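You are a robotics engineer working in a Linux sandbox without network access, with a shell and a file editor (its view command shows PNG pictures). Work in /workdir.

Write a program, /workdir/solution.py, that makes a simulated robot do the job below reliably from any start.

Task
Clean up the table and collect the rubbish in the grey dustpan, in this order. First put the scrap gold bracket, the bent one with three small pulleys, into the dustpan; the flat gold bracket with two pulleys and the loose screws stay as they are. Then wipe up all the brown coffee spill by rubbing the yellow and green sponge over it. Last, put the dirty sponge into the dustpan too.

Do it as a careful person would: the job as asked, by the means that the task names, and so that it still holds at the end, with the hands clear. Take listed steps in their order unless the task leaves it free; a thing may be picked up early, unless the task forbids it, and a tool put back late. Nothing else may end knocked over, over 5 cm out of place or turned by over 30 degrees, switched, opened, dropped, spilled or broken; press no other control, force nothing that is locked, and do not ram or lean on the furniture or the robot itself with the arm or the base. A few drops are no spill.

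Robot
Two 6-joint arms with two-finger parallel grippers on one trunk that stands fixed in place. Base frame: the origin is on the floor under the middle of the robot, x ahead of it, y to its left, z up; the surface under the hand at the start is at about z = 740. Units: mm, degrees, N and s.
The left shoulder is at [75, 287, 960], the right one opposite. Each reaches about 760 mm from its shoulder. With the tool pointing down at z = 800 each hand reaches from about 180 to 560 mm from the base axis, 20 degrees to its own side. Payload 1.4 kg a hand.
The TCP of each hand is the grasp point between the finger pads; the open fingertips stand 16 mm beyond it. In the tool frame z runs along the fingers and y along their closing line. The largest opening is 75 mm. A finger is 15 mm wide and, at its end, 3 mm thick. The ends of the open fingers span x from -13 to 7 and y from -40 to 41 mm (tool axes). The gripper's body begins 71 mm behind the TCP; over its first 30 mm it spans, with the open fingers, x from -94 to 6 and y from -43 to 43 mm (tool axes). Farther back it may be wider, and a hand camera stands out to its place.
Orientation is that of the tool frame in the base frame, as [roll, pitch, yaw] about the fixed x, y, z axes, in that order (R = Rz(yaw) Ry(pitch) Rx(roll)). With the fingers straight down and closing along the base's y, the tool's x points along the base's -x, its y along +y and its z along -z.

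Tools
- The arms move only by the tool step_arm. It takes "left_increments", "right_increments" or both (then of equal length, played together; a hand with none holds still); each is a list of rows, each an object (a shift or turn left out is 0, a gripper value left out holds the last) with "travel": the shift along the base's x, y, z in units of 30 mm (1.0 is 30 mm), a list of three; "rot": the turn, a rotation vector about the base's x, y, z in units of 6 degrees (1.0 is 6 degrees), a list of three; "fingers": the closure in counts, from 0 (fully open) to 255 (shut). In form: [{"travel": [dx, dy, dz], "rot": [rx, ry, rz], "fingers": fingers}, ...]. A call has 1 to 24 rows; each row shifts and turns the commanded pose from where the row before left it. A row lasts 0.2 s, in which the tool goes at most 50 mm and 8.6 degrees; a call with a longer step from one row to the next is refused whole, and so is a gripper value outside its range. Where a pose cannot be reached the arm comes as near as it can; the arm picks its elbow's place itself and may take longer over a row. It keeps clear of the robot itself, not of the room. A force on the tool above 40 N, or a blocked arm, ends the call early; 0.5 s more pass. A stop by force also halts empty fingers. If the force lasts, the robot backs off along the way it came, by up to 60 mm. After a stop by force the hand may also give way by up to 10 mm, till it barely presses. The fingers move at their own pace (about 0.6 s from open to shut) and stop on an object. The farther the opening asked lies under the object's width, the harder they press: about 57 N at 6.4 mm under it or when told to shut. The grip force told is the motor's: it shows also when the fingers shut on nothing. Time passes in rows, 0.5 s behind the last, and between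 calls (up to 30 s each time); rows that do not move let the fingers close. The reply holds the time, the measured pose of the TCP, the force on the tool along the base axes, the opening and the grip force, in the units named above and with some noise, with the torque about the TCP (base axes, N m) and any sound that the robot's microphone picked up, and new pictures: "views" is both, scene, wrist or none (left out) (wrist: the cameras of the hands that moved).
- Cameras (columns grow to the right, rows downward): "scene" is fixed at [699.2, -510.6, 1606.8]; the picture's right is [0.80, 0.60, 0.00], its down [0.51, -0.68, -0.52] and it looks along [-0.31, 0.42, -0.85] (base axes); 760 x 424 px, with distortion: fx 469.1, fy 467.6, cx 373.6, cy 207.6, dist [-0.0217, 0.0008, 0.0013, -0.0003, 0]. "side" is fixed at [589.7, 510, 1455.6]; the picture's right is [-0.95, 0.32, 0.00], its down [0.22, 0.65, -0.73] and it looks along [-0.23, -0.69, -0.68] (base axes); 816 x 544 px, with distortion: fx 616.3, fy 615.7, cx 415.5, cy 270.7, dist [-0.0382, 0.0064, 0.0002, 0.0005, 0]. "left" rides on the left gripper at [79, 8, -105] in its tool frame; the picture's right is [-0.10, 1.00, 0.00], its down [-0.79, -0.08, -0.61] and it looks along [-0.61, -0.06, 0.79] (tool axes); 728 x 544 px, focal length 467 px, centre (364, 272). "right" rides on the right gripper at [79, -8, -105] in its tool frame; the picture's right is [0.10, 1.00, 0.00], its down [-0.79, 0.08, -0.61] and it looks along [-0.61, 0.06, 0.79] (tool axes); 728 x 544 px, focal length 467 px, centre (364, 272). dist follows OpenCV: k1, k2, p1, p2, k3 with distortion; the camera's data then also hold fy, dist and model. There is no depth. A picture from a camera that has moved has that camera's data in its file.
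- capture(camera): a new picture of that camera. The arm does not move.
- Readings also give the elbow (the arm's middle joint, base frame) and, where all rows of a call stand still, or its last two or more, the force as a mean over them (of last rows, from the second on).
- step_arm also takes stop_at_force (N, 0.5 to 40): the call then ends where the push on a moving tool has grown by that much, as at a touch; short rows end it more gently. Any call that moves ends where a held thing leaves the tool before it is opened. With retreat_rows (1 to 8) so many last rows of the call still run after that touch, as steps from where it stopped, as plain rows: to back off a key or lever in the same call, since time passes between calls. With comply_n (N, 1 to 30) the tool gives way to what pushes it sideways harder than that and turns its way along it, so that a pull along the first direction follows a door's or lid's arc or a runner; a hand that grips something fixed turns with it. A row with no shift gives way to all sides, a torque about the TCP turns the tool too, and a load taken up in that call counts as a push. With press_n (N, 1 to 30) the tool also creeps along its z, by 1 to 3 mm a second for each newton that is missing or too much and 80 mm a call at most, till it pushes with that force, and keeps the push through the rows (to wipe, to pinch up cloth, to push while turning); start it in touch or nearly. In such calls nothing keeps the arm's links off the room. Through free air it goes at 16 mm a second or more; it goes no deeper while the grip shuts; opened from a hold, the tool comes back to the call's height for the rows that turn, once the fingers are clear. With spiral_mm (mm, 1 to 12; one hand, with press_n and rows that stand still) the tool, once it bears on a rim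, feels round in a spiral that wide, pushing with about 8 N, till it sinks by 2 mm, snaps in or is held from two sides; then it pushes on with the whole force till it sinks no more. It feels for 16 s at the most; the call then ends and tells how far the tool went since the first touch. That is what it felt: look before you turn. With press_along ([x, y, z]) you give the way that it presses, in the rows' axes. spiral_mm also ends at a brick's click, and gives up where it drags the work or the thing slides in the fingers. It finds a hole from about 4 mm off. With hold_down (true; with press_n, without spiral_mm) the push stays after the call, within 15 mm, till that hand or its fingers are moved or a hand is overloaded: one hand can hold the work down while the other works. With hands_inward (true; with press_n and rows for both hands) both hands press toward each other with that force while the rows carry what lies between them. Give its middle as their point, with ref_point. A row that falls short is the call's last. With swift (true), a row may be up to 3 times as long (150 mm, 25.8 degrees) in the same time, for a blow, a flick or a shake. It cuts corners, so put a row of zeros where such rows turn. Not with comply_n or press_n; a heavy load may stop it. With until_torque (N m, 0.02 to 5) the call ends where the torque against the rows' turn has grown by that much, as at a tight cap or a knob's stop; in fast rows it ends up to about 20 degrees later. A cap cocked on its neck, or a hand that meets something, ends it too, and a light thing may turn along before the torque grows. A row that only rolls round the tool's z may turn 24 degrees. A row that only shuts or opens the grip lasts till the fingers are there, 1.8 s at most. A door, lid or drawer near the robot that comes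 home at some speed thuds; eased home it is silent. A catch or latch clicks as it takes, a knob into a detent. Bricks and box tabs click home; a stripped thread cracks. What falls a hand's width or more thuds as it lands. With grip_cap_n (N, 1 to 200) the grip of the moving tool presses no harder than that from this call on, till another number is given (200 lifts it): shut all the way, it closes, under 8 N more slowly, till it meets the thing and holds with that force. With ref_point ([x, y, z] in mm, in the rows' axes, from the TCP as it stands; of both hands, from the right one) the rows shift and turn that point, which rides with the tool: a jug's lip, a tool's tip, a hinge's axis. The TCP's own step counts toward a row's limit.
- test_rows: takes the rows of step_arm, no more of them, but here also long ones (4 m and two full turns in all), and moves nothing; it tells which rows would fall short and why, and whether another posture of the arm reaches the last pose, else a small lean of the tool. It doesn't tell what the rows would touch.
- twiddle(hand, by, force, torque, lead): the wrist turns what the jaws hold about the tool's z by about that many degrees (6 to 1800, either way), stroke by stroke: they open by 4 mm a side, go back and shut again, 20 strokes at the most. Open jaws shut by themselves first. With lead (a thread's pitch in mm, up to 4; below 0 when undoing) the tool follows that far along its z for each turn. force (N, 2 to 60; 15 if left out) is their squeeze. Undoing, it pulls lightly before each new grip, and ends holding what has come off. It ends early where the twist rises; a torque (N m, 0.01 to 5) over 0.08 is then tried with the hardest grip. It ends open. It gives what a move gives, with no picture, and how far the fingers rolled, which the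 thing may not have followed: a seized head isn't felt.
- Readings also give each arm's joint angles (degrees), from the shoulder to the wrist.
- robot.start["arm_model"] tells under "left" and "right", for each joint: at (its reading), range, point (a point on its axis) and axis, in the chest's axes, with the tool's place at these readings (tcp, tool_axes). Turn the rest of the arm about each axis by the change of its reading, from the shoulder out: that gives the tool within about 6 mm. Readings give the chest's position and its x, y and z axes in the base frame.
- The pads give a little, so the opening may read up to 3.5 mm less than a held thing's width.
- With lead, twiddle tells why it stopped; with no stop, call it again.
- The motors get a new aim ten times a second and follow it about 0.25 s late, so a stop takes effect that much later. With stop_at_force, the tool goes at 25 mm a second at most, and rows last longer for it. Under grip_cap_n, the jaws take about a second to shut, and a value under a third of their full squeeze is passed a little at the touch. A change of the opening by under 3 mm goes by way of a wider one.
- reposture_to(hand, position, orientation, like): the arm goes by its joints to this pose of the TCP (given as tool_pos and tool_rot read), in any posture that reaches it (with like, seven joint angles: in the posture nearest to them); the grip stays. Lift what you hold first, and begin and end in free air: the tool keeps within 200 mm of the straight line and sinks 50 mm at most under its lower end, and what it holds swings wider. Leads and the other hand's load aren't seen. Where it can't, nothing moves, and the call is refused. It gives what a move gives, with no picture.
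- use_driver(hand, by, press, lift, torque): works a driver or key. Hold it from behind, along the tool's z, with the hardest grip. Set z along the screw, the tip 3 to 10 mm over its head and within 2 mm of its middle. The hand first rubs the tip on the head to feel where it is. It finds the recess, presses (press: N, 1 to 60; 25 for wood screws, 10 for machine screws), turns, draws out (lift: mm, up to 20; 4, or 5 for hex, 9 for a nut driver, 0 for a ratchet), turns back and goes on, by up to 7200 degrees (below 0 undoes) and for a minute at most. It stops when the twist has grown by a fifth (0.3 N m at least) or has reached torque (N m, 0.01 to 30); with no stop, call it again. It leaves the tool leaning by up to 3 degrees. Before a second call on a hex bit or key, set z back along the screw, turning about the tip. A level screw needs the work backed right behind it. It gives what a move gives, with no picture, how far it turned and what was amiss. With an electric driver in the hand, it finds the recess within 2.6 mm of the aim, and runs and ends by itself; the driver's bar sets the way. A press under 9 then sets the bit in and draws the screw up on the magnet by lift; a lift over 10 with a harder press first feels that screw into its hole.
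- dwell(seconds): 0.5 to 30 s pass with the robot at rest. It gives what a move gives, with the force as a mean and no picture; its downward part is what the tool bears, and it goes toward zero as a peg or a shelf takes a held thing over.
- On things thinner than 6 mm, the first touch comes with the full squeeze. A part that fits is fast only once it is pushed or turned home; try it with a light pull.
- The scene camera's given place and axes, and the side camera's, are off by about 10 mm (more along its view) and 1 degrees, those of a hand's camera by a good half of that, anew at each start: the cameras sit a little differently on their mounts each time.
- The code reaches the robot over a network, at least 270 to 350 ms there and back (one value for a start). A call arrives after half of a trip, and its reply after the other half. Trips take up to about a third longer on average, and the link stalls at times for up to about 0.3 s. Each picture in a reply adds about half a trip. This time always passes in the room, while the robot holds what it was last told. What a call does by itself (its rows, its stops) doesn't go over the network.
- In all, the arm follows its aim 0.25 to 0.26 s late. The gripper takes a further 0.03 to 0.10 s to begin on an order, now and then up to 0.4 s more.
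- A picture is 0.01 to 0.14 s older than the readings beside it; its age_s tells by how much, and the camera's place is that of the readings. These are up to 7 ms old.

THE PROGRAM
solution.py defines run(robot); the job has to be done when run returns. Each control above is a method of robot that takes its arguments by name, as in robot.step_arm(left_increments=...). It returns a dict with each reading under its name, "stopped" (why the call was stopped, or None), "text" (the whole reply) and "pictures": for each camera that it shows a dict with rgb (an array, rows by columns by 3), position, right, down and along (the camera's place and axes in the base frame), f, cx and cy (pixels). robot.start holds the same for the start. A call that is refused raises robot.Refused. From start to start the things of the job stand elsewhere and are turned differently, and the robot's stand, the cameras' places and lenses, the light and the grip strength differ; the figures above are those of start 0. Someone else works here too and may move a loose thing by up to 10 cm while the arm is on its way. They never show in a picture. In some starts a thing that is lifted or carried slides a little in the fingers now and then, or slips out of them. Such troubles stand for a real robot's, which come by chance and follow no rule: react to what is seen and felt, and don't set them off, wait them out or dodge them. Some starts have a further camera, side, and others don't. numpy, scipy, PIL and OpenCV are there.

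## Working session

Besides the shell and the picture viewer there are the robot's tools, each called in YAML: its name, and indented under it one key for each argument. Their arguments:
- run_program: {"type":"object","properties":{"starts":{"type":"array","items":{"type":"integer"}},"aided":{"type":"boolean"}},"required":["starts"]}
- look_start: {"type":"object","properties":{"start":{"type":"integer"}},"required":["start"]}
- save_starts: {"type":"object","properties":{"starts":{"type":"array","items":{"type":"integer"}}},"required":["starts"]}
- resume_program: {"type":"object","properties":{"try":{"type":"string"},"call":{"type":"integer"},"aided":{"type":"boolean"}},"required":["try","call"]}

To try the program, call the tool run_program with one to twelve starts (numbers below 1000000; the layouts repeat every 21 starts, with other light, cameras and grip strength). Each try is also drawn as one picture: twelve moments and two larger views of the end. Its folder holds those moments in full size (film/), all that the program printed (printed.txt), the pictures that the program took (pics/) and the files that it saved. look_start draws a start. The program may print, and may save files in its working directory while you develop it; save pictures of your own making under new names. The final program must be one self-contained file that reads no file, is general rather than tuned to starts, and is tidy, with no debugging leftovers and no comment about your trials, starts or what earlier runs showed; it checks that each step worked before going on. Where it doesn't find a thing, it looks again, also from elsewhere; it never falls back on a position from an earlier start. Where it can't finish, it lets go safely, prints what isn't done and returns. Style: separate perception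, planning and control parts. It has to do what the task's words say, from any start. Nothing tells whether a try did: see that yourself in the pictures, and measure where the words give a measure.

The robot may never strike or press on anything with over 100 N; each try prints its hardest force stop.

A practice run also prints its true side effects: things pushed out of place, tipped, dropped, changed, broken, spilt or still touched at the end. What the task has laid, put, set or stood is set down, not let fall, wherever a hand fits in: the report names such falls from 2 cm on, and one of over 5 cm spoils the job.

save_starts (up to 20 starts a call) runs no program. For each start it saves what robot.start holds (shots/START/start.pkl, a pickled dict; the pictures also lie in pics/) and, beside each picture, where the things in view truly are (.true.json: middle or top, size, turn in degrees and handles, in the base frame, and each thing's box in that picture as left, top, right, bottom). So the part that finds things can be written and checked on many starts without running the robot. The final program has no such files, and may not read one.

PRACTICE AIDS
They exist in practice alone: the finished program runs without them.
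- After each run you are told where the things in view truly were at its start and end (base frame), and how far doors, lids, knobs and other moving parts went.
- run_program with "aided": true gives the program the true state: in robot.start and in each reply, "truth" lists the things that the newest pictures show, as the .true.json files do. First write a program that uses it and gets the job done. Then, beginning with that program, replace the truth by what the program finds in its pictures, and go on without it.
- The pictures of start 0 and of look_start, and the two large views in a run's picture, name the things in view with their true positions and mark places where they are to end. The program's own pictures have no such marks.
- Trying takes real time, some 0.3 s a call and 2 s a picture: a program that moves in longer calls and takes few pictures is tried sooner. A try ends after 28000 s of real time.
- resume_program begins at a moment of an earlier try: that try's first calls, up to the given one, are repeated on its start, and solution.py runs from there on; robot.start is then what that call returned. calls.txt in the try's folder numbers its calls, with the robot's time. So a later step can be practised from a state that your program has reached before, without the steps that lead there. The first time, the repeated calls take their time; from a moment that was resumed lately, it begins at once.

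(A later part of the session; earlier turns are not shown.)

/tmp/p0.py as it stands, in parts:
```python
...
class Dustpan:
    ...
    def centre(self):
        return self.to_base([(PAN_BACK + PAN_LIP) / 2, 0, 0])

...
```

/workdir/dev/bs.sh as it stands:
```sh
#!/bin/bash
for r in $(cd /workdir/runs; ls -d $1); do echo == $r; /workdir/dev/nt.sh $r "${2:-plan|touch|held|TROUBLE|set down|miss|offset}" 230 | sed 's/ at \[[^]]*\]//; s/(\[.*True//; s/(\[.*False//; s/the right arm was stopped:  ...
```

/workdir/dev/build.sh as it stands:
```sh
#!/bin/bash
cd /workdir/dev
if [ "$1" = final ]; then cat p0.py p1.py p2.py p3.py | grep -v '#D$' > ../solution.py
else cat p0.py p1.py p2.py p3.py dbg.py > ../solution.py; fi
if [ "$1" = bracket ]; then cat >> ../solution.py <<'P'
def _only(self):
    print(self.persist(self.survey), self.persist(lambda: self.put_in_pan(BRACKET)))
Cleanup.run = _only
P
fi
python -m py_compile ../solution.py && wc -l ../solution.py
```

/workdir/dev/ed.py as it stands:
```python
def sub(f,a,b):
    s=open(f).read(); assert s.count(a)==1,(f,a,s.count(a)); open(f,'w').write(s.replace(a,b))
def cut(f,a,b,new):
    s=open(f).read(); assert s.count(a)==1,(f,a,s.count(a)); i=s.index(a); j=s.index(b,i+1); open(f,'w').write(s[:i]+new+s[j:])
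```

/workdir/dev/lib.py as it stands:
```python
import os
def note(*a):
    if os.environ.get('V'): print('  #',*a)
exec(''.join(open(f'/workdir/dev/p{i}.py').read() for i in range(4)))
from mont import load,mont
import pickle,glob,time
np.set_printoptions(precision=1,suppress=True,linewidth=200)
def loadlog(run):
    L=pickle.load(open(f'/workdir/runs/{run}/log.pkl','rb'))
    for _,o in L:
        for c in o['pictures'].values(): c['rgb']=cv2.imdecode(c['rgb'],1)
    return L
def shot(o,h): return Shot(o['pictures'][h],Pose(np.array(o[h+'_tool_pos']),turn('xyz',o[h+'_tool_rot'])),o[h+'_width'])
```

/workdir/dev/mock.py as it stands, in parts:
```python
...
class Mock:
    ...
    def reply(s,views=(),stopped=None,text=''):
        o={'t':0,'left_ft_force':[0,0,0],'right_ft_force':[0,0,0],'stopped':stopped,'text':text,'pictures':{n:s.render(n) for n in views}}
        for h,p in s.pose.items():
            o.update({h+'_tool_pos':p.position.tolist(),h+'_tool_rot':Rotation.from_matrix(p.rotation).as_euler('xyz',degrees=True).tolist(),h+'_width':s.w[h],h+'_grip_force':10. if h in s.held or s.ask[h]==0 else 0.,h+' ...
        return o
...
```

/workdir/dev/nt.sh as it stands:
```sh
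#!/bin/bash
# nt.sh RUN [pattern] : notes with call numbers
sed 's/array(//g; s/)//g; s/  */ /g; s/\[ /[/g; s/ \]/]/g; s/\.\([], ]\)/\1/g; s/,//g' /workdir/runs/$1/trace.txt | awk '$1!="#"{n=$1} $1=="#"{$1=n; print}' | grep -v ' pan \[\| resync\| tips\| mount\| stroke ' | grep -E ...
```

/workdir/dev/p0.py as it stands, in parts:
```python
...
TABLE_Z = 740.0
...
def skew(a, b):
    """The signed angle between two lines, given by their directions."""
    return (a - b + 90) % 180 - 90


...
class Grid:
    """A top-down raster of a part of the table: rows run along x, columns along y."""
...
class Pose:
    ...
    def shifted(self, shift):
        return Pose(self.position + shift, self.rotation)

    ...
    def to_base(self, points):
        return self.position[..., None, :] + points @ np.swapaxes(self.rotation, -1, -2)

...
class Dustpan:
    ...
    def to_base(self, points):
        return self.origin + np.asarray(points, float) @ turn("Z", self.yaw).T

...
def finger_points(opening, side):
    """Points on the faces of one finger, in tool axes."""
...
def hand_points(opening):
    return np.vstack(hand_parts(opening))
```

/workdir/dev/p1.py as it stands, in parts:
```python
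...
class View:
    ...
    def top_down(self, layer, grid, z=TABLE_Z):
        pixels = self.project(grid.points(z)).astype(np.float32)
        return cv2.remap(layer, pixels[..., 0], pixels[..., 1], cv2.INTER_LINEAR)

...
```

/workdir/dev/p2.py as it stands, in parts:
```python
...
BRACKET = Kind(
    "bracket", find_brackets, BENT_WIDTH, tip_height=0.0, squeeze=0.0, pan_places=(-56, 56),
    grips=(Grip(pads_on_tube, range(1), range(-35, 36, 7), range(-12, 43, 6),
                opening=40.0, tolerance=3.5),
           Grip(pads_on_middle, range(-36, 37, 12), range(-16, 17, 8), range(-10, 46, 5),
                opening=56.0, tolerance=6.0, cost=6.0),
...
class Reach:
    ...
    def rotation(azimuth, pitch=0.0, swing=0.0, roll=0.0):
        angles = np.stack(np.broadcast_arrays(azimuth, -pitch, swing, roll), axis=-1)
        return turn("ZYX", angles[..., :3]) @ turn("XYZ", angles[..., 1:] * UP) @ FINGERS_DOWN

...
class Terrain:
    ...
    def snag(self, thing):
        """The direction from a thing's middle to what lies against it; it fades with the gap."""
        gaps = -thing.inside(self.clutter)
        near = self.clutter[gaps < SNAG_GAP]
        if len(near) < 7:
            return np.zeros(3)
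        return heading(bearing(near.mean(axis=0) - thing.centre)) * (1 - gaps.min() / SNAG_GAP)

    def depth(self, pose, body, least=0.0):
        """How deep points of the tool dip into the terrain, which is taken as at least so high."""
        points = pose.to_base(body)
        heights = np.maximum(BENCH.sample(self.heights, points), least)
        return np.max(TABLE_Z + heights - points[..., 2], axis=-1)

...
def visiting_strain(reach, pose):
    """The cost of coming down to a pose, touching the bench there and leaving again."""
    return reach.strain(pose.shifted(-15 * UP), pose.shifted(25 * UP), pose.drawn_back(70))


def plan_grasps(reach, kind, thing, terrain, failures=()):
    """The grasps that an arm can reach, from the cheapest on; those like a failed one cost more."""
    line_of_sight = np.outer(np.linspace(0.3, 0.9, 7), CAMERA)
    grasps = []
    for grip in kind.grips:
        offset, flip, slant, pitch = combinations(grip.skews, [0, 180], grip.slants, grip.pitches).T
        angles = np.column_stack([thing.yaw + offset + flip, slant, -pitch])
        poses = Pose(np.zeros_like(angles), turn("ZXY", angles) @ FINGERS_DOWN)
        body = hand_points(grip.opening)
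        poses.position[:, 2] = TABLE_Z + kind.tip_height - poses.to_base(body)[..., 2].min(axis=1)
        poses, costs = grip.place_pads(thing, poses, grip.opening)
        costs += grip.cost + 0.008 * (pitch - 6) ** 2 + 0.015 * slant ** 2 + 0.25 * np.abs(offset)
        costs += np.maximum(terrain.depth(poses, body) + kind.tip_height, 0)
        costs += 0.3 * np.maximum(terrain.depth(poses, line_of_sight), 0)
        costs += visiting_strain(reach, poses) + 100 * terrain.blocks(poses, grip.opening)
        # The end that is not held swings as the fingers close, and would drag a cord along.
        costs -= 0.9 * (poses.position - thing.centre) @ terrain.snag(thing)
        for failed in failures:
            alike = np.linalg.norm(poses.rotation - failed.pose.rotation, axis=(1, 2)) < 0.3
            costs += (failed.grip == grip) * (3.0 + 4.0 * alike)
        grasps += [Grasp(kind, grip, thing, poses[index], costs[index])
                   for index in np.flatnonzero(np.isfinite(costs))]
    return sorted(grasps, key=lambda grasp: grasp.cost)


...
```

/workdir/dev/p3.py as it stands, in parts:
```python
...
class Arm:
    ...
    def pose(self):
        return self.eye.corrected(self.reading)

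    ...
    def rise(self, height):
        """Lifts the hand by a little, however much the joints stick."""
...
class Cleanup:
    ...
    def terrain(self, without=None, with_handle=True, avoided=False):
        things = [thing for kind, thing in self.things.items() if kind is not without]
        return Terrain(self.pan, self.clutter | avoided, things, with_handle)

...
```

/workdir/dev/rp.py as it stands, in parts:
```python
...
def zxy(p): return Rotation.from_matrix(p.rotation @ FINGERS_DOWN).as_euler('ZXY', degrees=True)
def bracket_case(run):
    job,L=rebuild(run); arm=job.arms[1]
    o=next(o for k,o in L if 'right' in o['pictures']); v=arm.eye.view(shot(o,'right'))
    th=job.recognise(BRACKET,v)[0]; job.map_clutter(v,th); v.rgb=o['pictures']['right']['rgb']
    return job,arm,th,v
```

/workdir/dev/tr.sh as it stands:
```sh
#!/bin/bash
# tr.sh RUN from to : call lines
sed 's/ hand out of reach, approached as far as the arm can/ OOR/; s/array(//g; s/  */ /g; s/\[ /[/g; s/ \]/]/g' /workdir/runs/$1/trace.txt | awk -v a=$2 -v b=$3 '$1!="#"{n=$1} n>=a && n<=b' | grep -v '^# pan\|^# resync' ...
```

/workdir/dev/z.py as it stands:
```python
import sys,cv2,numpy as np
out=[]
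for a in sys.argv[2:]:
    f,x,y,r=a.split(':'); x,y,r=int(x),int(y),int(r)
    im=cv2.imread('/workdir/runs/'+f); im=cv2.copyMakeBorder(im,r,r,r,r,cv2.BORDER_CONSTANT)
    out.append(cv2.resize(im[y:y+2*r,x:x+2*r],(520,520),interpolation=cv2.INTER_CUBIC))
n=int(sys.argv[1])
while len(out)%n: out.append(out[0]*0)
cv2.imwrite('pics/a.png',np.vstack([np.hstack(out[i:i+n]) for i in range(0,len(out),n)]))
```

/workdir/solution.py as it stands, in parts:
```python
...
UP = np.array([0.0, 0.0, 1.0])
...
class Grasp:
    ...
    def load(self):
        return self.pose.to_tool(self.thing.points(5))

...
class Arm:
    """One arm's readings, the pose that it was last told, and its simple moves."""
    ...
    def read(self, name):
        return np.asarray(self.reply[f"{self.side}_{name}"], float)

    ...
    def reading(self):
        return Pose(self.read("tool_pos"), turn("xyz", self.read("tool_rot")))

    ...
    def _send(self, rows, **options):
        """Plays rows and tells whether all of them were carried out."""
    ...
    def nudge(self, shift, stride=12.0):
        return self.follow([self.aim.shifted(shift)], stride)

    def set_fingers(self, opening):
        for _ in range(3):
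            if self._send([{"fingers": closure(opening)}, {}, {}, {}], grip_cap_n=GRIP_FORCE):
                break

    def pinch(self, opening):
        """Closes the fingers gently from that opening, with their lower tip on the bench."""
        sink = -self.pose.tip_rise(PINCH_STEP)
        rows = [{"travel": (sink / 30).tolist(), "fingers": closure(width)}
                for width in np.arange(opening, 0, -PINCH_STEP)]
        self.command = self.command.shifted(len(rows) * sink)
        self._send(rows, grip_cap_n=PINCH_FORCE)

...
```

View /workdir/dev/pics/a.png

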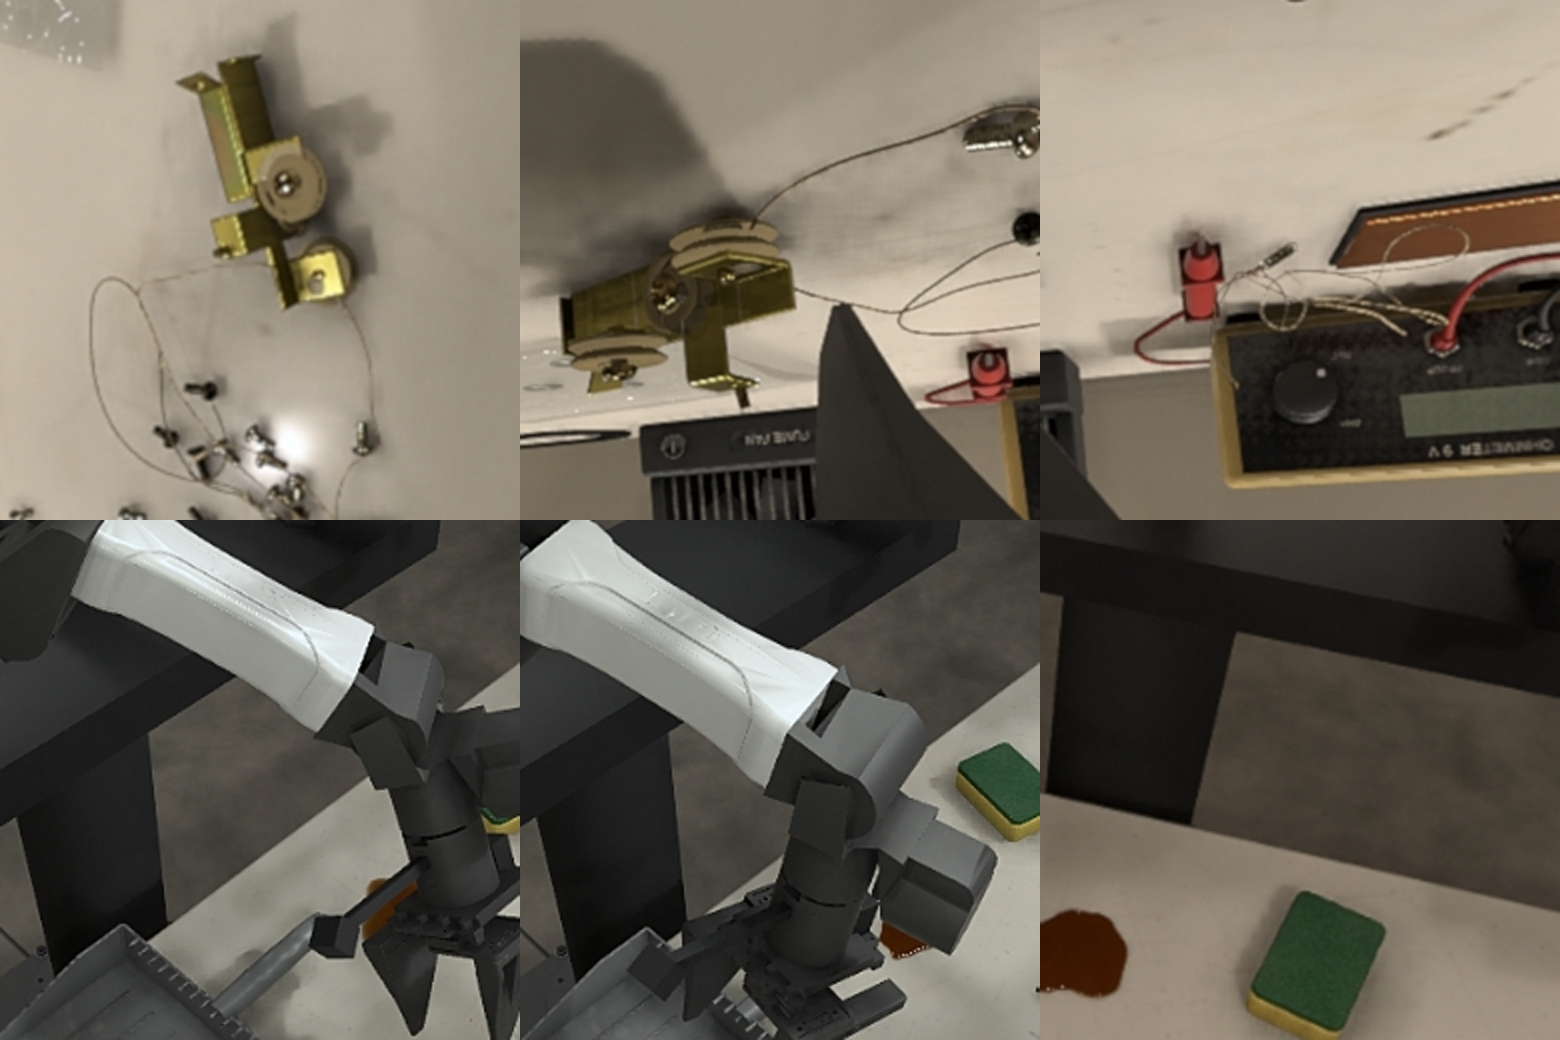

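```bash
cd /workdir/dev; sed -n 1,3p ../runs/057_start113/calls.txt; sed -n 55,80p ../runs/057_start113/calls.txt | tr '\n' '|'; cat ../runs/057_start113/pics/071_right.json | head -c 900; echo; cat ../runs/057_start113/pics/076_right.json | head -c 600; ls ../runs/057_start113
```

```text
1 0.2 s capture
2 1.5 s capture
3 4.2 s step_arm
55 95.0 s step_arm|56 96.1 s step_arm|57 97.2 s step_arm|58 101.9 s step_arm|59 103.7 s step_arm|60 106.2 s step_arm|61 107.3 s step_arm|62 111.3 s step_arm|63 112.3 s step_arm|64 112.8 s capture|65 114.4 s step_arm|66 115.7 s step_arm|67 116.9 s step_arm|68 117.9 s step_arm|69 119.2 s step_arm|70 120.2 s step_arm|71 121.3 s step_arm|72 122.4 s step_arm|73 123.4 s step_arm|74 124.5 s step_arm|75 125.5 s step_arm|76 126.6 s step_arm|77 127.6 s step_arm|78 129.4 s step_arm|79 130.5 s step_arm|80 131.8 s step_arm|{"position": [546.6, -64.0, 778.4], "right": [0.3391, 0.9374, 0.079], "down": [0.0646, -0.107, 0.9921], "along": [0.9385, -0.3313, -0.0969], "f": 467.3, "cx": 364.0, "cy": 272.0, "age_s": 0.089}
{"position": [541.1, -68.0, 824.9], "right": [0.335, 0.9408, 0.0512], "down": [0.1041, -0.0909, 0.9904], "along": [0.9365, -0.3264, -0.1284], "f": 467.3, "cx": 364.0, "cy": 272.0, "age_s": 0.101}calls.txt
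film
film.png
pics
printed.txt
solution.py
```

```bash
cd /workdir/dev; cat > hr.sh <<'S'
#!/bin/bash
# hr.sh < body : final build + resume harness with arm
cd /workdir/dev; ./build.sh final; cat > /tmp/body.txt; python - <<'E'
import pickle, numpy as np
st = pickle.load(open('/workdir/shots/0/start.pkl','rb'))
pts = np.asarray(st['arm_model']['right']['point']).tolist()
open('/workdir/solution.py','a').write(f'''

def run(robot):
    np.set_printoptions(precision=1, suppress=True)
    robot.start.setdefault("arm_model", {{"right": {{"point": {pts}}}}})
    robot.start.setdefault("chest position", [0, 0, 960.0])
    arm = Arm(robot, "right")
    def say(tag):
        arm._send([{{}}], views="both")
        T = arm.reply.get("truth") or []
        out = [(t["name"][:12], np.round(t["centre"]).astype(int).tolist(), t.get("yaw")) for t in T if t["name"] in ("three pulley bracket", "snapped dial cord")]
        print(tag, arm.reading.position, arm.read("ft_force"), arm.opening, arm.read("grip_force"), out)
''' + open('/tmp/body.txt').read())
E
S
chmod +x hr.sh; ./hr.sh <<'B'
    arm.pinch(56.0); say("pinch")
    arm.set_fingers(0.0); say("grip")
    arm.nudge(20*UP); say("up20")
    arm.nudge(40*UP); say("up60")
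B
```

```text
1767 ../solution.py
```

resume_program:
  try: "057_start113"
  call: 57
  aided: true

```text
start 113: the program ran to its end; ended at 112 s after 8 calls; force stops 0; side effects: pulley bracket corner is still touched; pulley bracket corner pulley3 is still touched; dial cord long is still touched; dust sponge was laid on the spill, not wiped over it; picture: runs/058_start113/film.png
truly, at the start (base frame, mm): three pulley bracket middle [677.0, -112.0, 753.0], turned -44.0 degrees; dustpan middle [445.0, -232.0, 772.0], turned -90.0 degrees; sponge middle [432.0, 188.0, 756.0]; dial cord pulley middle [620.0, 122.0, 749.0], turned to -0.0 degrees (shut 0.0, open 360.0); two pulley bracket middle [629.0, 110.0, 746.0], turned -90.0 degrees; sorting tray middle [628.0, -335.0, 750.0], turned -90.0 degrees; dial pointer carriage middle [638.0, 79.0, 747.0], turned -86.0 degrees; 13 mm flat washer middle [623.0, 29.0, 740.0], turned -39.0 degrees; dial cord pulley middle [649.0, 101.0, 749.0], turned to -0.0 degrees (shut 0.0, open 360.0); dial cord pulley middle [669.0, -116.0, 756.0], turned to 0.0 degrees (shut 0.0, open 360.0); dial cord pulley middle [663.0, -96.0, 744.0], turned to 1.7 degrees (shut 0.0, open 360.0); snapped dial cord middle [647.0, -46.0, 751.0]; dial cord pulley middle [674.0, -107.0, 747.0], turned to -0.0 degrees (shut 0.0, open 360.0); 12.8 mm crowned washer middle [661.0, 48.0, 740.0], turned -73.0 degrees
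truly, at the end (base frame, mm): three pulley bracket middle [669.0, -115.0, 784.0], turned -39.0 degrees; dustpan middle [445.0, -232.0, 772.0], turned -90.0 degrees; sponge middle [432.0, 188.0, 756.0]; dial cord pulley middle [662.0, -120.0, 788.0], turned to -5.0 degrees (shut 0.0, open 360.0); dial cord pulley middle [665.0, -111.0, 778.0], turned to -0.0 degrees (shut 0.0, open 360.0); dial cord pulley middle [653.0, -100.0, 776.0], turned to 42.1 degrees (shut 0.0, open 360.0); snapped dial cord middle [653.0, -52.0, 757.0]; 6 mm pan head screw middle [659.0, -62.0, 742.0], turned 133.0 degrees; 8 mm pan head screw middle [692.0, -53.0, 742.0], turned -72.0 degrees; 6 mm pan head screw middle [672.0, -48.0, 742.0], turned 72.0 degrees; 6 mm pan head screw middle [668.0, -43.0, 742.0], turned 88.0 degrees; 5 mm pan head screw middle [660.0, -39.0, 742.0], turned 15.0 degrees; snapped dial cord middle [702.0, -47.0, 748.0]; 6 mm pan head screw middle [681.0, -39.0, 742.0], turned 58.0 degrees; 5 mm pan head screw middle [664.0, -34.0, 742.0], turned 73.0 degrees; 5 mm pan head screw middle [658.0, -30.0, 742.0], turned -19.0 degrees
truly, parts that move: dial cord pulley turns from 0 (shut) to 360 (open) degrees: -0 at the start, -0 to -0 on the way, -0 at the end; dial cord pulley turns from 0 (shut) to 360 (open) degrees: -0 at the start, -0 to -0 on the way, -0 at the end; dial cord pulley turns from 0 (shut) to 360 (open) degrees: 0 at the start, 0 to 1.6 on the way, 1.6 at the end; dial cord pulley turns from 0 (shut) to 360 (open) degrees: 1.7 at the start, 1.7 to 1.7 on the way, 1.7 at the end; dial cord pulley turns from 0 (shut) to 360 (open) degrees: -0 at the start, -0 to -0 on the way, -0 at the end; receiver volume knob turns from 0 (shut) to 270 (open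) degrees: 0 at the start, 0 to 0 on the way, 0 at the end; parts scale tare button slides from 0 (shut) to 2 (open) mm: -0 at the start, -0 to -0 on the way, -0 at the end; dial cord pulley turns from 0 (shut) to 360 (open) degrees: -0 at the start, -0 to -0 on the way, -0 at the end
pinch [ 671.5 -108.3  762.6] [-8.6 -3.2  3.9] 29.1 6.6 [('three pulley', [677, -112, 753], -40.0), ('snapped dial', [652, -50, 753], None), ('snapped dial', [702, -47, 748], None)]
grip [ 671.7 -108.3  762.6] [-8.2 -3.4  3.8] 28.8 24.3 [('three pulley', [677, -112, 753], -40.0), ('snapped dial', [652, -50, 753], None), ('snapped dial', [702, -47, 748], None)]
up20 [ 670.3 -109.   763.9] [ 6.1  2.4 -2.2] 28.8 24.2 [('three pulley', [675, -113, 753], -39.0), ('snapped dial', [654, -49, 752], None), ('snapped dial', [702, -47, 748], None)]
up60 [ 664.4 -111.7  795.5] [ 0.9  1.5 -2.5] 28.8 24.5 [('three pulley', [669, -115, 784], -39.0), ('snapped dial', [653, -52, 757], None), ('snapped dial', [702, -47, 748], None)]
```

```bash
cd /workdir/dev; ls ../runs/058_start113/pics | grep png | tr '\n' ' '; f=($(cd ../runs; ls 058_start113/pics/*right.png)); python z.py 3 $(for x in ${f[@]}; do echo $x:470:190:150; done)
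```

```text
072_right.png 075_right.png 075_scene.png 077_right.png 077_scene.png 079_right.png 079_scene.png 081_right.png 081_scene.png 
```

View /workdir/dev/pics/a.png

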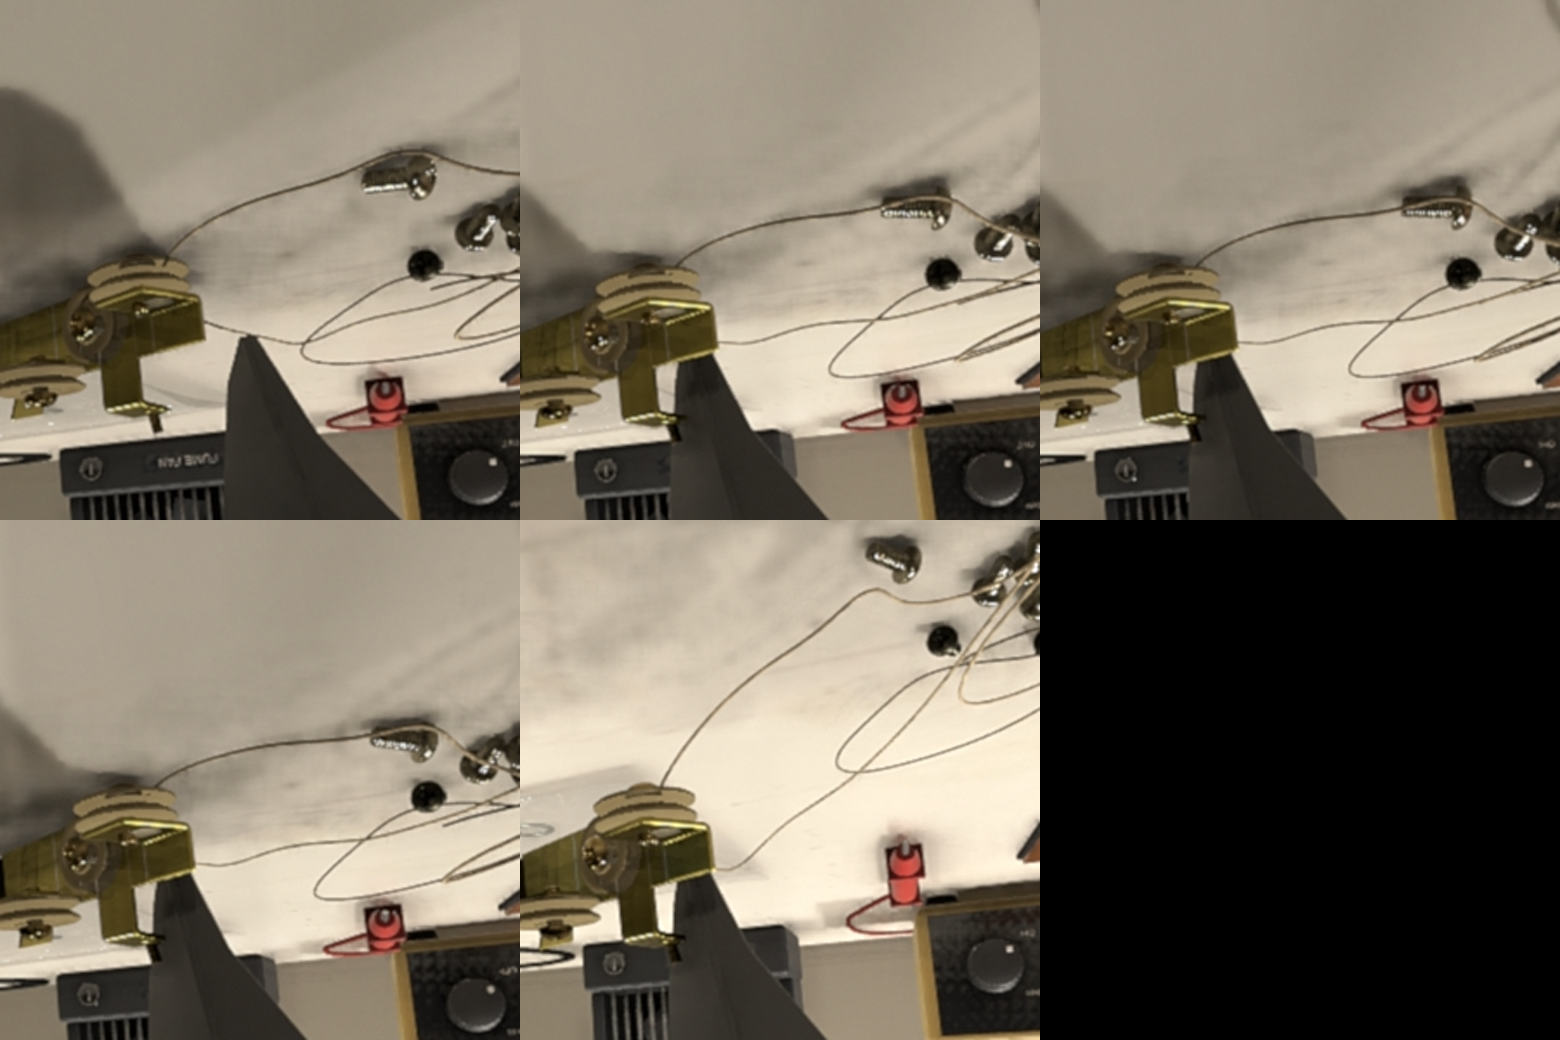

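```bash
cd /workdir/dev; for r in 044_start29 044_start71 032_start29 032_start8 029_start71 021_start29; do echo "== $r: $(tail -n 2 ../runs/$r/printed.txt | cut -c1-200 | tr '\n' '|') $(tail -n1 ../runs/$r/calls.txt)"; ./bs.sh $r 'plan right bracket|bracket held|TROUBLE|miss' | tail -1 | cut -c1-330; done; ./tr.sh 044_start29 54 60 130; ./hr.sh <<'B'
    arm.command = arm.reading.shifted(-10*UP)
    arm.rise(7.0); say("risen")
    arm.pinch(56.0); say("pinch")
    arm.set_fingers(0.0); say("grip")
    arm.nudge(50*UP); say("up50")
B
```

```text
== 044_start29:  55 96.4 s step_arm
29 plan right open 40.0 cost 47.39 posture [10.6 35.2 4.5 -75.2] zxy [-61.4 35 -6] slack 12.35|42 miss [-5.3 0.5 0]|55 miss [-0.4 -1.8 0]|
== 044_start71:  42 73.8 s step_arm
29 plan right open 40.0 cost 57.6 posture [12.2 36.7 -2.4 -76.7] zxy [-61.5 35 -12] slack 14.24|42 miss [-1.4 -4.8 0]|
== 032_start29: None None| 65 117.8 s step_arm
29 plan right open 56.0 cost 44.89 posture [21.9 38.4 -26.7 -40.8] zxy [-25 8 -45] slack 16.48|43 miss [1.3 -4.7 0]|47 held 0.29 w 28.5 in hand [1.6 2.1 11.2] thought [6 0 3.9]|47 plan right open 56.0 cost 4.92 posture [-7.5 33.8 34.4 28] zxy [35 8.8 -46.1] slack 121.72|49 held 0.31 w 28.5 in hand [1.3 -1.2 8.6] thought [6 0 3.9
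== 032_start8:  55 98.6 s step_arm
29 plan right open 40.0 cost 47.48 posture [10.3 35.2 4.2 -75.6] zxy [-62.1 35 -6] slack 12.3|42 miss [-4.1 -1.1 0]|55 miss [-0.3 0.7 0]|
== 029_start71: Done: the bracket and the sponge lie in the dustpan and the coffee is wiped up.| 187 314.5 s step_arm
27 plan right open 56.0 cost 51.83 posture [20.3 42.6 -22.6 -44.7] zxy [-26.7 16 -45] slack 29.64|40 miss [0.4 -5.2 0]|44 held 0.29 w 29.4|44 plan right open 56.0 cost 8.11 posture [-11.9 -17.6 45.9 90.8] zxy [78.7 17.1 -46.1] slack 75.73|46 held 0.36 w 29.4|81 miss [1.4 0.6 0]|159 miss [-1.7 -1.7 0]|
== 021_start29: None None| 60 109.4 s step_arm
27 plan right open 56.0 cost 50.69 posture [20.5 42.7 -22.3 -44.4] zxy [-26.1 16 -45] slack 30.54|40 miss [-0.9 -5.4 0]|44 held 0.30 w 29.2 in hand [3 -5.3 12.3] thought [8.3 -0 6.6]|44 plan right open 56.0 cost 6.6 posture [-11 37.7 32.4 11.8] zxy [19.3 16.9 -45.7] slack 79.6|46 held 0.35 w 29.2 in hand [2.8 0.5 9.5] thought [8
54 r t 93.5 n 1 p [686.2 -122.8 770.9] e [2.1 -1.1 13.6] [0.2 -0.7 0.2] f [-5.7 -1.8 2.1] w 40.0 0.2 sl 10 
# touch 3.05 -1.17
55 r t 94.5 n 1 p [686.2 -122.9 770.6] e [2.1 -1.2 13.3] [0.2 -0.7 0.2] f [-6.8 -1.6 3.6] w 40.0 0.0 sl 10 
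# check bracket servo ([670.5, -109.4, 751.6]), -61, [57.6, 32. , 27.]), True) err [-6.5 2.6 -1.4] yaw -17
# offset [-3.5 1. -0.5] 1.26
# miss [-0.4 -1.8 0.]
56 r t 96.4 n 8 p [687.6 -121.7 768.1] e [3.5 0. 22.5] [0.4 -0.9 -0.] f [2.8 -1. 2.4] w 27.9 0.1 sl 9 stopped in row 1: the simula
1767 ../solution.py
```

resume_program:
  try: "057_start113"
  call: 57
  aided: true

```text
start 113: the program ran to its end; ended at 115 s after 11 calls; force stops 0; side effects: pulley bracket corner is still touched; pulley bracket corner pulley3 is still touched; dust sponge was laid on the spill, not wiped over it; picture: runs/059_start113/film.png
truly, at the start (base frame, mm): three pulley bracket middle [677.0, -112.0, 753.0], turned -44.0 degrees; dustpan middle [445.0, -232.0, 772.0], turned -90.0 degrees; sponge middle [432.0, 188.0, 756.0]; dial cord pulley middle [620.0, 122.0, 749.0], turned to -0.0 degrees (shut 0.0, open 360.0); two pulley bracket middle [629.0, 110.0, 746.0], turned -90.0 degrees; sorting tray middle [628.0, -335.0, 750.0], turned -90.0 degrees; dial pointer carriage middle [638.0, 79.0, 747.0], turned -86.0 degrees; 13 mm flat washer middle [623.0, 29.0, 740.0], turned -39.0 degrees; dial cord pulley middle [649.0, 101.0, 749.0], turned to -0.0 degrees (shut 0.0, open 360.0); dial cord pulley middle [669.0, -116.0, 756.0], turned to 0.0 degrees (shut 0.0, open 360.0); dial cord pulley middle [663.0, -96.0, 744.0], turned to 1.7 degrees (shut 0.0, open 360.0); snapped dial cord middle [647.0, -46.0, 751.0]; dial cord pulley middle [674.0, -107.0, 747.0], turned to -0.0 degrees (shut 0.0, open 360.0); 12.8 mm crowned washer middle [661.0, 48.0, 740.0], turned -73.0 degrees
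truly, at the end (base frame, mm): three pulley bracket middle [672.0, -116.0, 794.0], turned -52.0 degrees; dustpan middle [445.0, -232.0, 772.0], turned -90.0 degrees; sponge middle [432.0, 188.0, 756.0]; dial cord pulley middle [664.0, -119.0, 797.0], turned to 41.7 degrees (shut 0.0, open 360.0); dial cord pulley middle [670.0, -111.0, 788.0], turned to -0.2 degrees (shut 0.0, open 360.0); dial cord pulley middle [661.0, -98.0, 785.0], turned to 23.2 degrees (shut 0.0, open 360.0); snapped dial cord middle [647.0, -47.0, 750.0]; 8 mm pan head screw middle [692.0, -53.0, 742.0], turned -72.0 degrees; 6 mm pan head screw middle [672.0, -48.0, 742.0], turned 72.0 degrees; snapped dial cord middle [699.0, -50.0, 748.0]; 6 mm pan head screw middle [668.0, -43.0, 742.0], turned 88.0 degrees; 6 mm pan head screw middle [681.0, -39.0, 742.0], turned 58.0 degrees; 10 mm countersunk screw middle [688.0, -32.0, 742.0], turned 28.0 degrees; 6 mm pan head screw middle [701.0, -36.0, 742.0], turned -92.0 degrees; dial cord spring middle [664.0, -27.0, 742.0], turned -21.0 degrees; 6 mm pan head screw middle [686.0, -16.0, 742.0], turned -111.0 degrees
truly, parts that move: dial cord pulley turns from 0 (shut) to 360 (open) degrees: -0 at the start, -0 to -0 on the way, -0 at the end; dial cord pulley turns from 0 (shut) to 360 (open) degrees: -0 at the start, -0 to -0 on the way, -0 at the end; dial cord pulley turns from 0 (shut) to 360 (open) degrees: 0 at the start, 0 to 0 on the way, 0 at the end; dial cord pulley turns from 0 (shut) to 360 (open) degrees: 1.7 at the start, 1.6 to 1.7 on the way, 1.6 at the end; dial cord pulley turns from 0 (shut) to 360 (open) degrees: -0 at the start, -0 to -0 on the way, -0 at the end; dial cord pulley turns from 0 (shut) to 360 (open)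 degrees: 33.6 at the start, 33.6 to 33.6 on the way, 33.6 at the end; dial cord pulley turns from 0 (shut) to 360 (open) degrees: -0.2 at the start, -0.2 to -0.2 on the way, -0.2 at the end; dial cord pulley turns from 0 (shut) to 360 (open) degrees: 23.3 at the start, 23.3 to 23.3 on the way, 23.3 at the end
risen [ 664.4 -111.   773.2] [-0.3  0.  -1.9] 56.0 0.1 [('three pulley', [677, -112, 753], -44.0), ('snapped dial', [647, -46, 751], None), ('snapped dial', [700, -48, 748], None)]
pinch [ 665.  -111.   775.9] [0.5 0.8 0.5] 28.9 5.6 [('three pulley', [674, -116, 753], -50.0), ('snapped dial', [647, -49, 751], None), ('snapped dial', [700, -50, 748], None)]
grip [ 666.4 -110.5  776.8] [ 0.7 -0.5 -0.6] 28.0 24.5 [('three pulley', [675, -115, 754], -52.0), ('snapped dial', [647, -48, 750], None), ('snapped dial', [699, -50, 748], None)]
up50 [ 664.3 -112.   816.7] [-0.9 -0.5 -2.7] 28.0 24.7 [('three pulley', [672, -116, 794], -52.0), ('snapped dial', [647, -47, 750], None), ('snapped dial', [699, -50, 748], None)]
```

```bash
cd /workdir/dev; cat g20.py; cat rp.py | head -50
```

```text
from rp import *
import sys
from multiprocessing import Pool
def one(a):
    run,_,k=a.partition(':')
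    try:
        job,L=rebuild(run); arm=job.arms[1]
        o=next(o for i,o in L if 'right' in o['pictures'] and i>=int(k or 0)); v=arm.eye.view(shot(o,'right'))
        th=job.recognise(BRACKET,v)[0]; job.map_clutter(v,th)
    except Exception as e: return a+' '+repr(e)[:30]
    T=job.terrain(without=BRACKET); t=time.time(); G=plan_grasps(arm.reach,BRACKET,th,T); t=time.time()-t
    g=G[0]; b=T.blocks; T.blocks=lambda *a:0; g0=plan_grasps(arm.reach,BRACKET,th,T)[0]
    same=abs(g.cost-g0.cost)<1e-6
    return a[9:]+(' ok' if same else f' WAS {g0.grip.opening} {g0.cost:.0f} NOW {g.grip.opening} {g.cost:.0f} {zxy(g.pose)} {t:.1f}s')
with Pool(3) as p: print(' | '.join(p.map(one,sys.argv[1:])))
from lib import *
class R: pass
def rebuild(run):
    """state after the survey, from a log; returns job, remaining log"""
    import builtins
    L=loadlog(run); r=R(); r.start=L[0][1]; job=Cleanup(r)
    def fv(o,name):
        p=o['pictures'][name]; return View(p,job.camera_shifts[name]+p['position'],picture_axes(p))
    fixed=[(i,n) for i,(k,o) in enumerate(L) if i for n in o['pictures'] if n in('side','scene')]
    job.pan=next(p for i,n in fixed for p in find_dustpans(fv(L[i][1],n)))
    job.spill=next(p for i,n in fixed for p in find_spills(fv(L[i][1],n)))
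    last=0
    for arm in job.arms:
        idx=[i for i,(k,o) in enumerate(L) if i and arm.side in o['pictures']][:4]; last=max(last,idx[-1])
        sh=[shot(L[i][1],arm.side) for i in idx]; arm.eye.seat_camera(sh); arm.eye.level(sh,job.spill); a0=flat_area(job.spill.outline); job.spill=complete_spill(arm.eye.view(sh[-1]),job.spill); job.areas=getattr(job,'areas',[a0])+[flat_area(job.spill.outline)]; pass
    views=[]
    for i,n in [(i,n) for i,n in fixed if i>last][:len(job.camera_shifts)]:
        v=fv(L[i][1],n); c=follow_spill(v,job.spill)
        if c is not None: job.camera_shifts[n]+=job.spill.centre-c; v.origin+=job.spill.centre-c
        views.append(v)
    job.note_pan(views)
    return job,L[last+1:]
import lib
lib.check=lambda *a,**k:None
def zxy(p): return Rotation.from_matrix(p.rotation @ FINGERS_DOWN).as_euler('ZXY', degrees=True)
def bracket_case(run):
    job,L=rebuild(run); arm=job.arms[1]
    o=next(o for k,o in L if 'right' in o['pictures']); v=arm.eye.view(shot(o,'right'))
    th=job.recognise(BRACKET,v)[0]; job.map_clutter(v,th); v.rgb=o['pictures']['right']['rgb']
    return job,arm,th,v
```

```bash
cd /workdir/dev; cat > g22.py <<'E'
from rp import *
import sys
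ims=[]
for run in sys.argv[1:]:
    job,arm,th,v=bracket_case(run); T=job.terrain(without=BRACKET); reach=arm.reach
    print(run, th.centre, round(th.yaw), 'snag', T.snag(th))
    kind=replace(BRACKET,grips=(BRACKET.grips[0],replace(BRACKET.grips[1],slants=range(-32,33,8),skews=range(-36,37,6))))
    G=plan_grasps(reach,kind,th,T)
    seen=set()
    for g in G:
        a=zxy(g.pose); key=(g.grip.opening,round(a[0]-th.yaw),round(a[1]))
        if key in seen: continue
        seen.add(key)
        if len(seen)>9: break
        print('  ',key,'pitch',round(-a[2]),'cost %.0f depth %.1f strain %.1f'%(g.cost,T.depth(g.pose,hand_points(g.grip.opening)),visiting_strain(reach,g.pose)))
    grid=Grid(th.centre[:2]-70,th.centre[:2]+70,0.25); im=v.top_down(np.asarray(v.rgb),grid,TABLE_Z+5).copy()
    for p in T.clutter:
        u=(p[:2]-grid.low)/grid.cell; cv2.circle(im,(int(u[1]),int(u[0])),1,(0,0,255),-1)
    for w in (56,42,28):
        for s in (-1,1):
            P=G[0].pose.to_base(finger_points(w,s))
            for p in P[P[:,2]<TABLE_Z+24]:
                u=(p[:2]-grid.low)/grid.cell; cv2.putText(im,'%d'%(p[2]-TABLE_Z),(int(u[1])-4,int(u[0])+3),0,0.3,(255,0,0))
    ims.append(im)
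cv2.imwrite('pics/a.png',np.hstack(ims)[...,::-1])
E
python g22.py 049_start92 052_start1016
```

```text
049_start92 [ 670.  -110.3  753.5] -62 snag [-0.3  0.6  0. ]
   (56.0, 36, 16) pitch 45 cost 44 depth 0.0 strain 0.1
   (56.0, 30, 16) pitch 45 cost 45 depth 0.0 strain 2.7
   (56.0, 36, 8) pitch 45 cost 50 depth 0.0 strain 20.8
   (56.0, 24, 16) pitch 45 cost 52 depth 0.0 strain 11.5
   (56.0, 18, 24) pitch 40 cost 60 depth 0.0 strain 0.8
   (56.0, 24, 24) pitch 35 cost 60 depth 0.0 strain 1.5
   (56.0, 30, 24) pitch 35 cost 61 depth 0.0 strain 0.6
   (56.0, 36, 24) pitch 35 cost 63 depth 0.0 strain 0.4
   (56.0, 12, 24) pitch 40 cost 64 depth 0.0 strain 6.6
052_start1016 [ 684.4 -122.1  753.5] -61 snag [0.  0.5 0. ]
   (56.0, 36, 8) pitch 45 cost 43 depth 0.0 strain 12.1
   (56.0, 30, 16) pitch 45 cost 45 depth 0.0 strain 0.3
   (56.0, 36, 16) pitch 40 cost 46 depth 0.0 strain 2.8
   (56.0, 24, 16) pitch 45 cost 48 depth 0.0 strain 5.1
   (56.0, 30, 8) pitch 45 cost 58 depth 0.0 strain 28.2
   (40.0, 0, 35) pitch 6 cost 58 depth 0.0 strain 17.5
   (56.0, 18, 16) pitch 45 cost 60 depth 0.0 strain 18.8
   (56.0, 18, 24) pitch 35 cost 61 depth 0.0 strain 1.4
   (56.0, 24, 24) pitch 35 cost 62 depth 0.0 strain 0.1
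```

View /workdir/dev/pics/a.png

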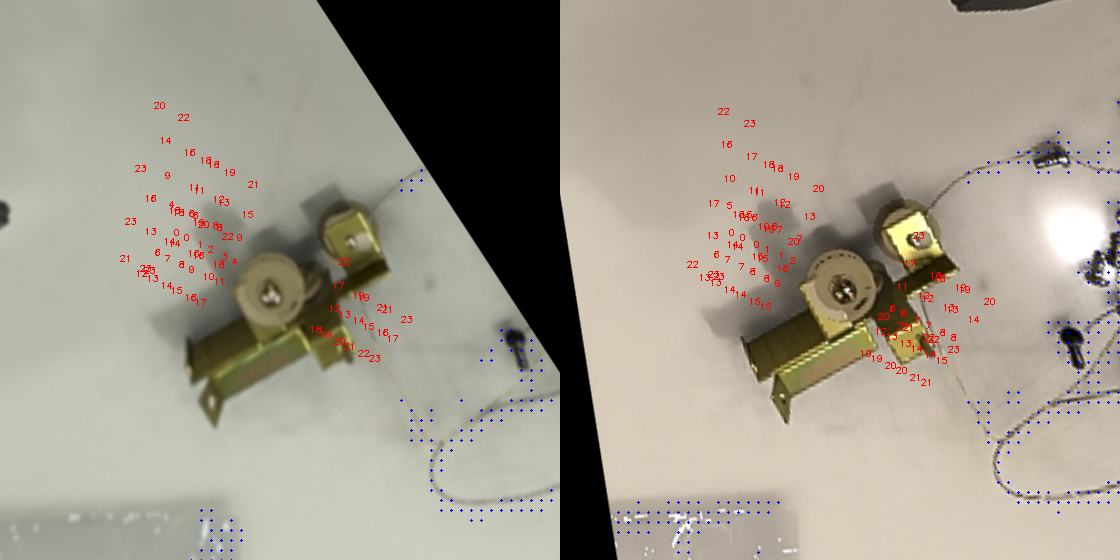

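```bash
cd /workdir/dev; cat > g23.py <<'E'
from rp import *
import sys
from multiprocessing import Pool
def one(run):
    try: job,arm,th,v=bracket_case(run)
    except Exception as e: return run+' '+repr(e)[:30]
    T=job.terrain(without=BRACKET); g=plan_grasps(arm.reach,BRACKET,th,T)[0]; a=zxy(g.pose)
    return f"{run} L{int(run.split('start')[1])%21} snag {np.linalg.norm(T.snag(th)):.2f} {g.grip.opening} skew {skew(a[0],th.yaw):.0f} slant {a[1]:.0f} pitch {-a[2]:.0f}"
with Pool(3) as p: print('\n'.join(p.map(one,sys.argv[1:])))
E
R=$(cd ../runs; ls -d 044* 045* 049* 051* 052* 055* 032_start8 032_start29); python g23.py $R > /tmp/old.txt
python - <<'E'
from ed import sub
sub('p2.py','''        # The end that is not held swings as the fingers close, and would drag a cord along.
        costs -= 0.9 * (poses.position - thing.centre) @ terrain.snag(thing)
''','''        # A cord is dragged by the end that is not held, and scooped up by the lower finger.
        higher_side = poses.rotation[..., 1] * poses.rotation[:, 2:, 1]
        costs -= (0.9 * (poses.position - thing.centre) + 150 * higher_side) @ terrain.snag(thing)
''')
E
./build.sh; python g23.py $R > /tmp/new.txt; diff /tmp/old.txt /tmp/new.txt | grep '^[<>]' | sort -k2,2 -s; grep -v 'snag 0.00' /tmp/new.txt
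```

```text
1876 ../solution.py
< 032_start29 L8 snag 0.43 56.0 skew 36 slant 8 pitch 45
> 032_start29 L8 snag 0.43 56.0 skew 36 slant 16 pitch 40
< 044_start50 L8 snag 0.54 56.0 skew 36 slant 8 pitch 45
> 044_start50 L8 snag 0.54 56.0 skew 36 slant 16 pitch 40
< 045_start66 L3 snag 0.18 56.0 skew 0 slant 0 pitch 30
> 045_start66 L3 snag 0.18 56.0 skew 0 slant 8 pitch 30
< 049_start82 L19 snag 0.68 56.0 skew 0 slant 0 pitch 30
> 049_start82 L19 snag 0.68 56.0 skew 0 slant -8 pitch 20
< 049_start88 L4 snag 0.64 40.0 skew 0 slant -28 pitch 24
> 049_start88 L4 snag 0.64 56.0 skew -36 slant 0 pitch 45
< 051_start86 L2 snag 0.68 56.0 skew 24 slant 0 pitch 30
> 051_start86 L2 snag 0.68 56.0 skew 24 slant -8 pitch 30
< 051_start87 L3 snag 0.18 56.0 skew 0 slant 0 pitch 30
> 051_start87 L3 snag 0.18 56.0 skew 0 slant 16 pitch 30
< 052_start1004 L17 snag 0.16 56.0 skew 0 slant 0 pitch 30
> 052_start1004 L17 snag 0.16 56.0 skew 0 slant -8 pitch 30
< 052_start1006 L19 snag 0.63 56.0 skew 0 slant 0 pitch 30
> 052_start1006 L19 snag 0.63 56.0 skew 0 slant -8 pitch 20
< 052_start1012 L4 snag 0.75 40.0 skew 0 slant -28 pitch 18
> 052_start1012 L4 snag 0.75 56.0 skew -36 slant 8 pitch 45
< 052_start1016 L8 snag 0.51 56.0 skew 36 slant 8 pitch 45
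> 052_start1016 L8 snag 0.51 56.0 skew 36 slant 16 pitch 40
< 055_start103 L19 snag 0.64 56.0 skew 0 slant 0 pitch 30
> 055_start103 L19 snag 0.64 56.0 skew 0 slant -8 pitch 20
< 055_start107 L2 snag 0.69 56.0 skew 24 slant 0 pitch 30
> 055_start107 L2 snag 0.69 56.0 skew 12 slant -8 pitch 30
032_start29 L8 snag 0.43 56.0 skew 36 slant 16 pitch 40
032_start8 FileNotFoundError(2, 'No such 
044_start29 FileNotFoundError(2, 'No such 
044_start50 L8 snag 0.54 56.0 skew 36 slant 16 pitch 40
044_start71 FileNotFoundError(2, 'No such 
045_start66 L3 snag 0.18 56.0 skew 0 slant 8 pitch 30
049_start80 L17 snag 0.69 56.0 skew 36 slant -8 pitch 25
049_start82 L19 snag 0.68 56.0 skew 0 slant -8 pitch 20
049_start84 L0 snag 0.48 40.0 skew 0 slant 35 pitch -0
049_start85 L1 snag 0.52 40.0 skew -0 slant -28 pitch 6
049_start88 L4 snag 0.64 56.0 skew -36 slant 0 pitch 45
049_start92 L8 snag 0.70 56.0 skew 36 slant 16 pitch 45
051_start86 L2 snag 0.68 56.0 skew 24 slant -8 pitch 30
051_start87 L3 snag 0.18 56.0 skew 0 slant 16 pitch 30
051_start89 L5 snag 0.04 40.0 skew 0 slant -21 pitch 6
051_start90 L6 snag 0.51 56.0 skew 0 slant 0 pitch 25
051_start93 L9 snag 0.59 56.0 skew -0 slant 0 pitch 25
052_start1004 L17 snag 0.16 56.0 skew 0 slant -8 pitch 30
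052_start1005 L18 snag 0.39 56.0 skew 36 slant 8 pitch 45
052_start1006 L19 snag 0.63 56.0 skew 0 slant -8 pitch 20
052_start1008 L0 snag 0.50 40.0 skew 0 slant 35 pitch -0
052_start1009 L1 snag 0.59 40.0 skew 0 slant -28 pitch 6
052_start1012 L4 snag 0.75 56.0 skew -36 slant 8 pitch 45
052_start1016 L8 snag 0.51 56.0 skew 36 slant 16 pitch 40
055_start103 L19 snag 0.64 56.0 skew 0 slant -8 pitch 20
055_start105 L0 snag 0.51 40.0 skew -0 slant 35 pitch -0
055_start106 L1 snag 0.52 40.0 skew 0 slant -28 pitch 6
055_start107 L2 snag 0.69 56.0 skew 12 slant -8 pitch 30
```

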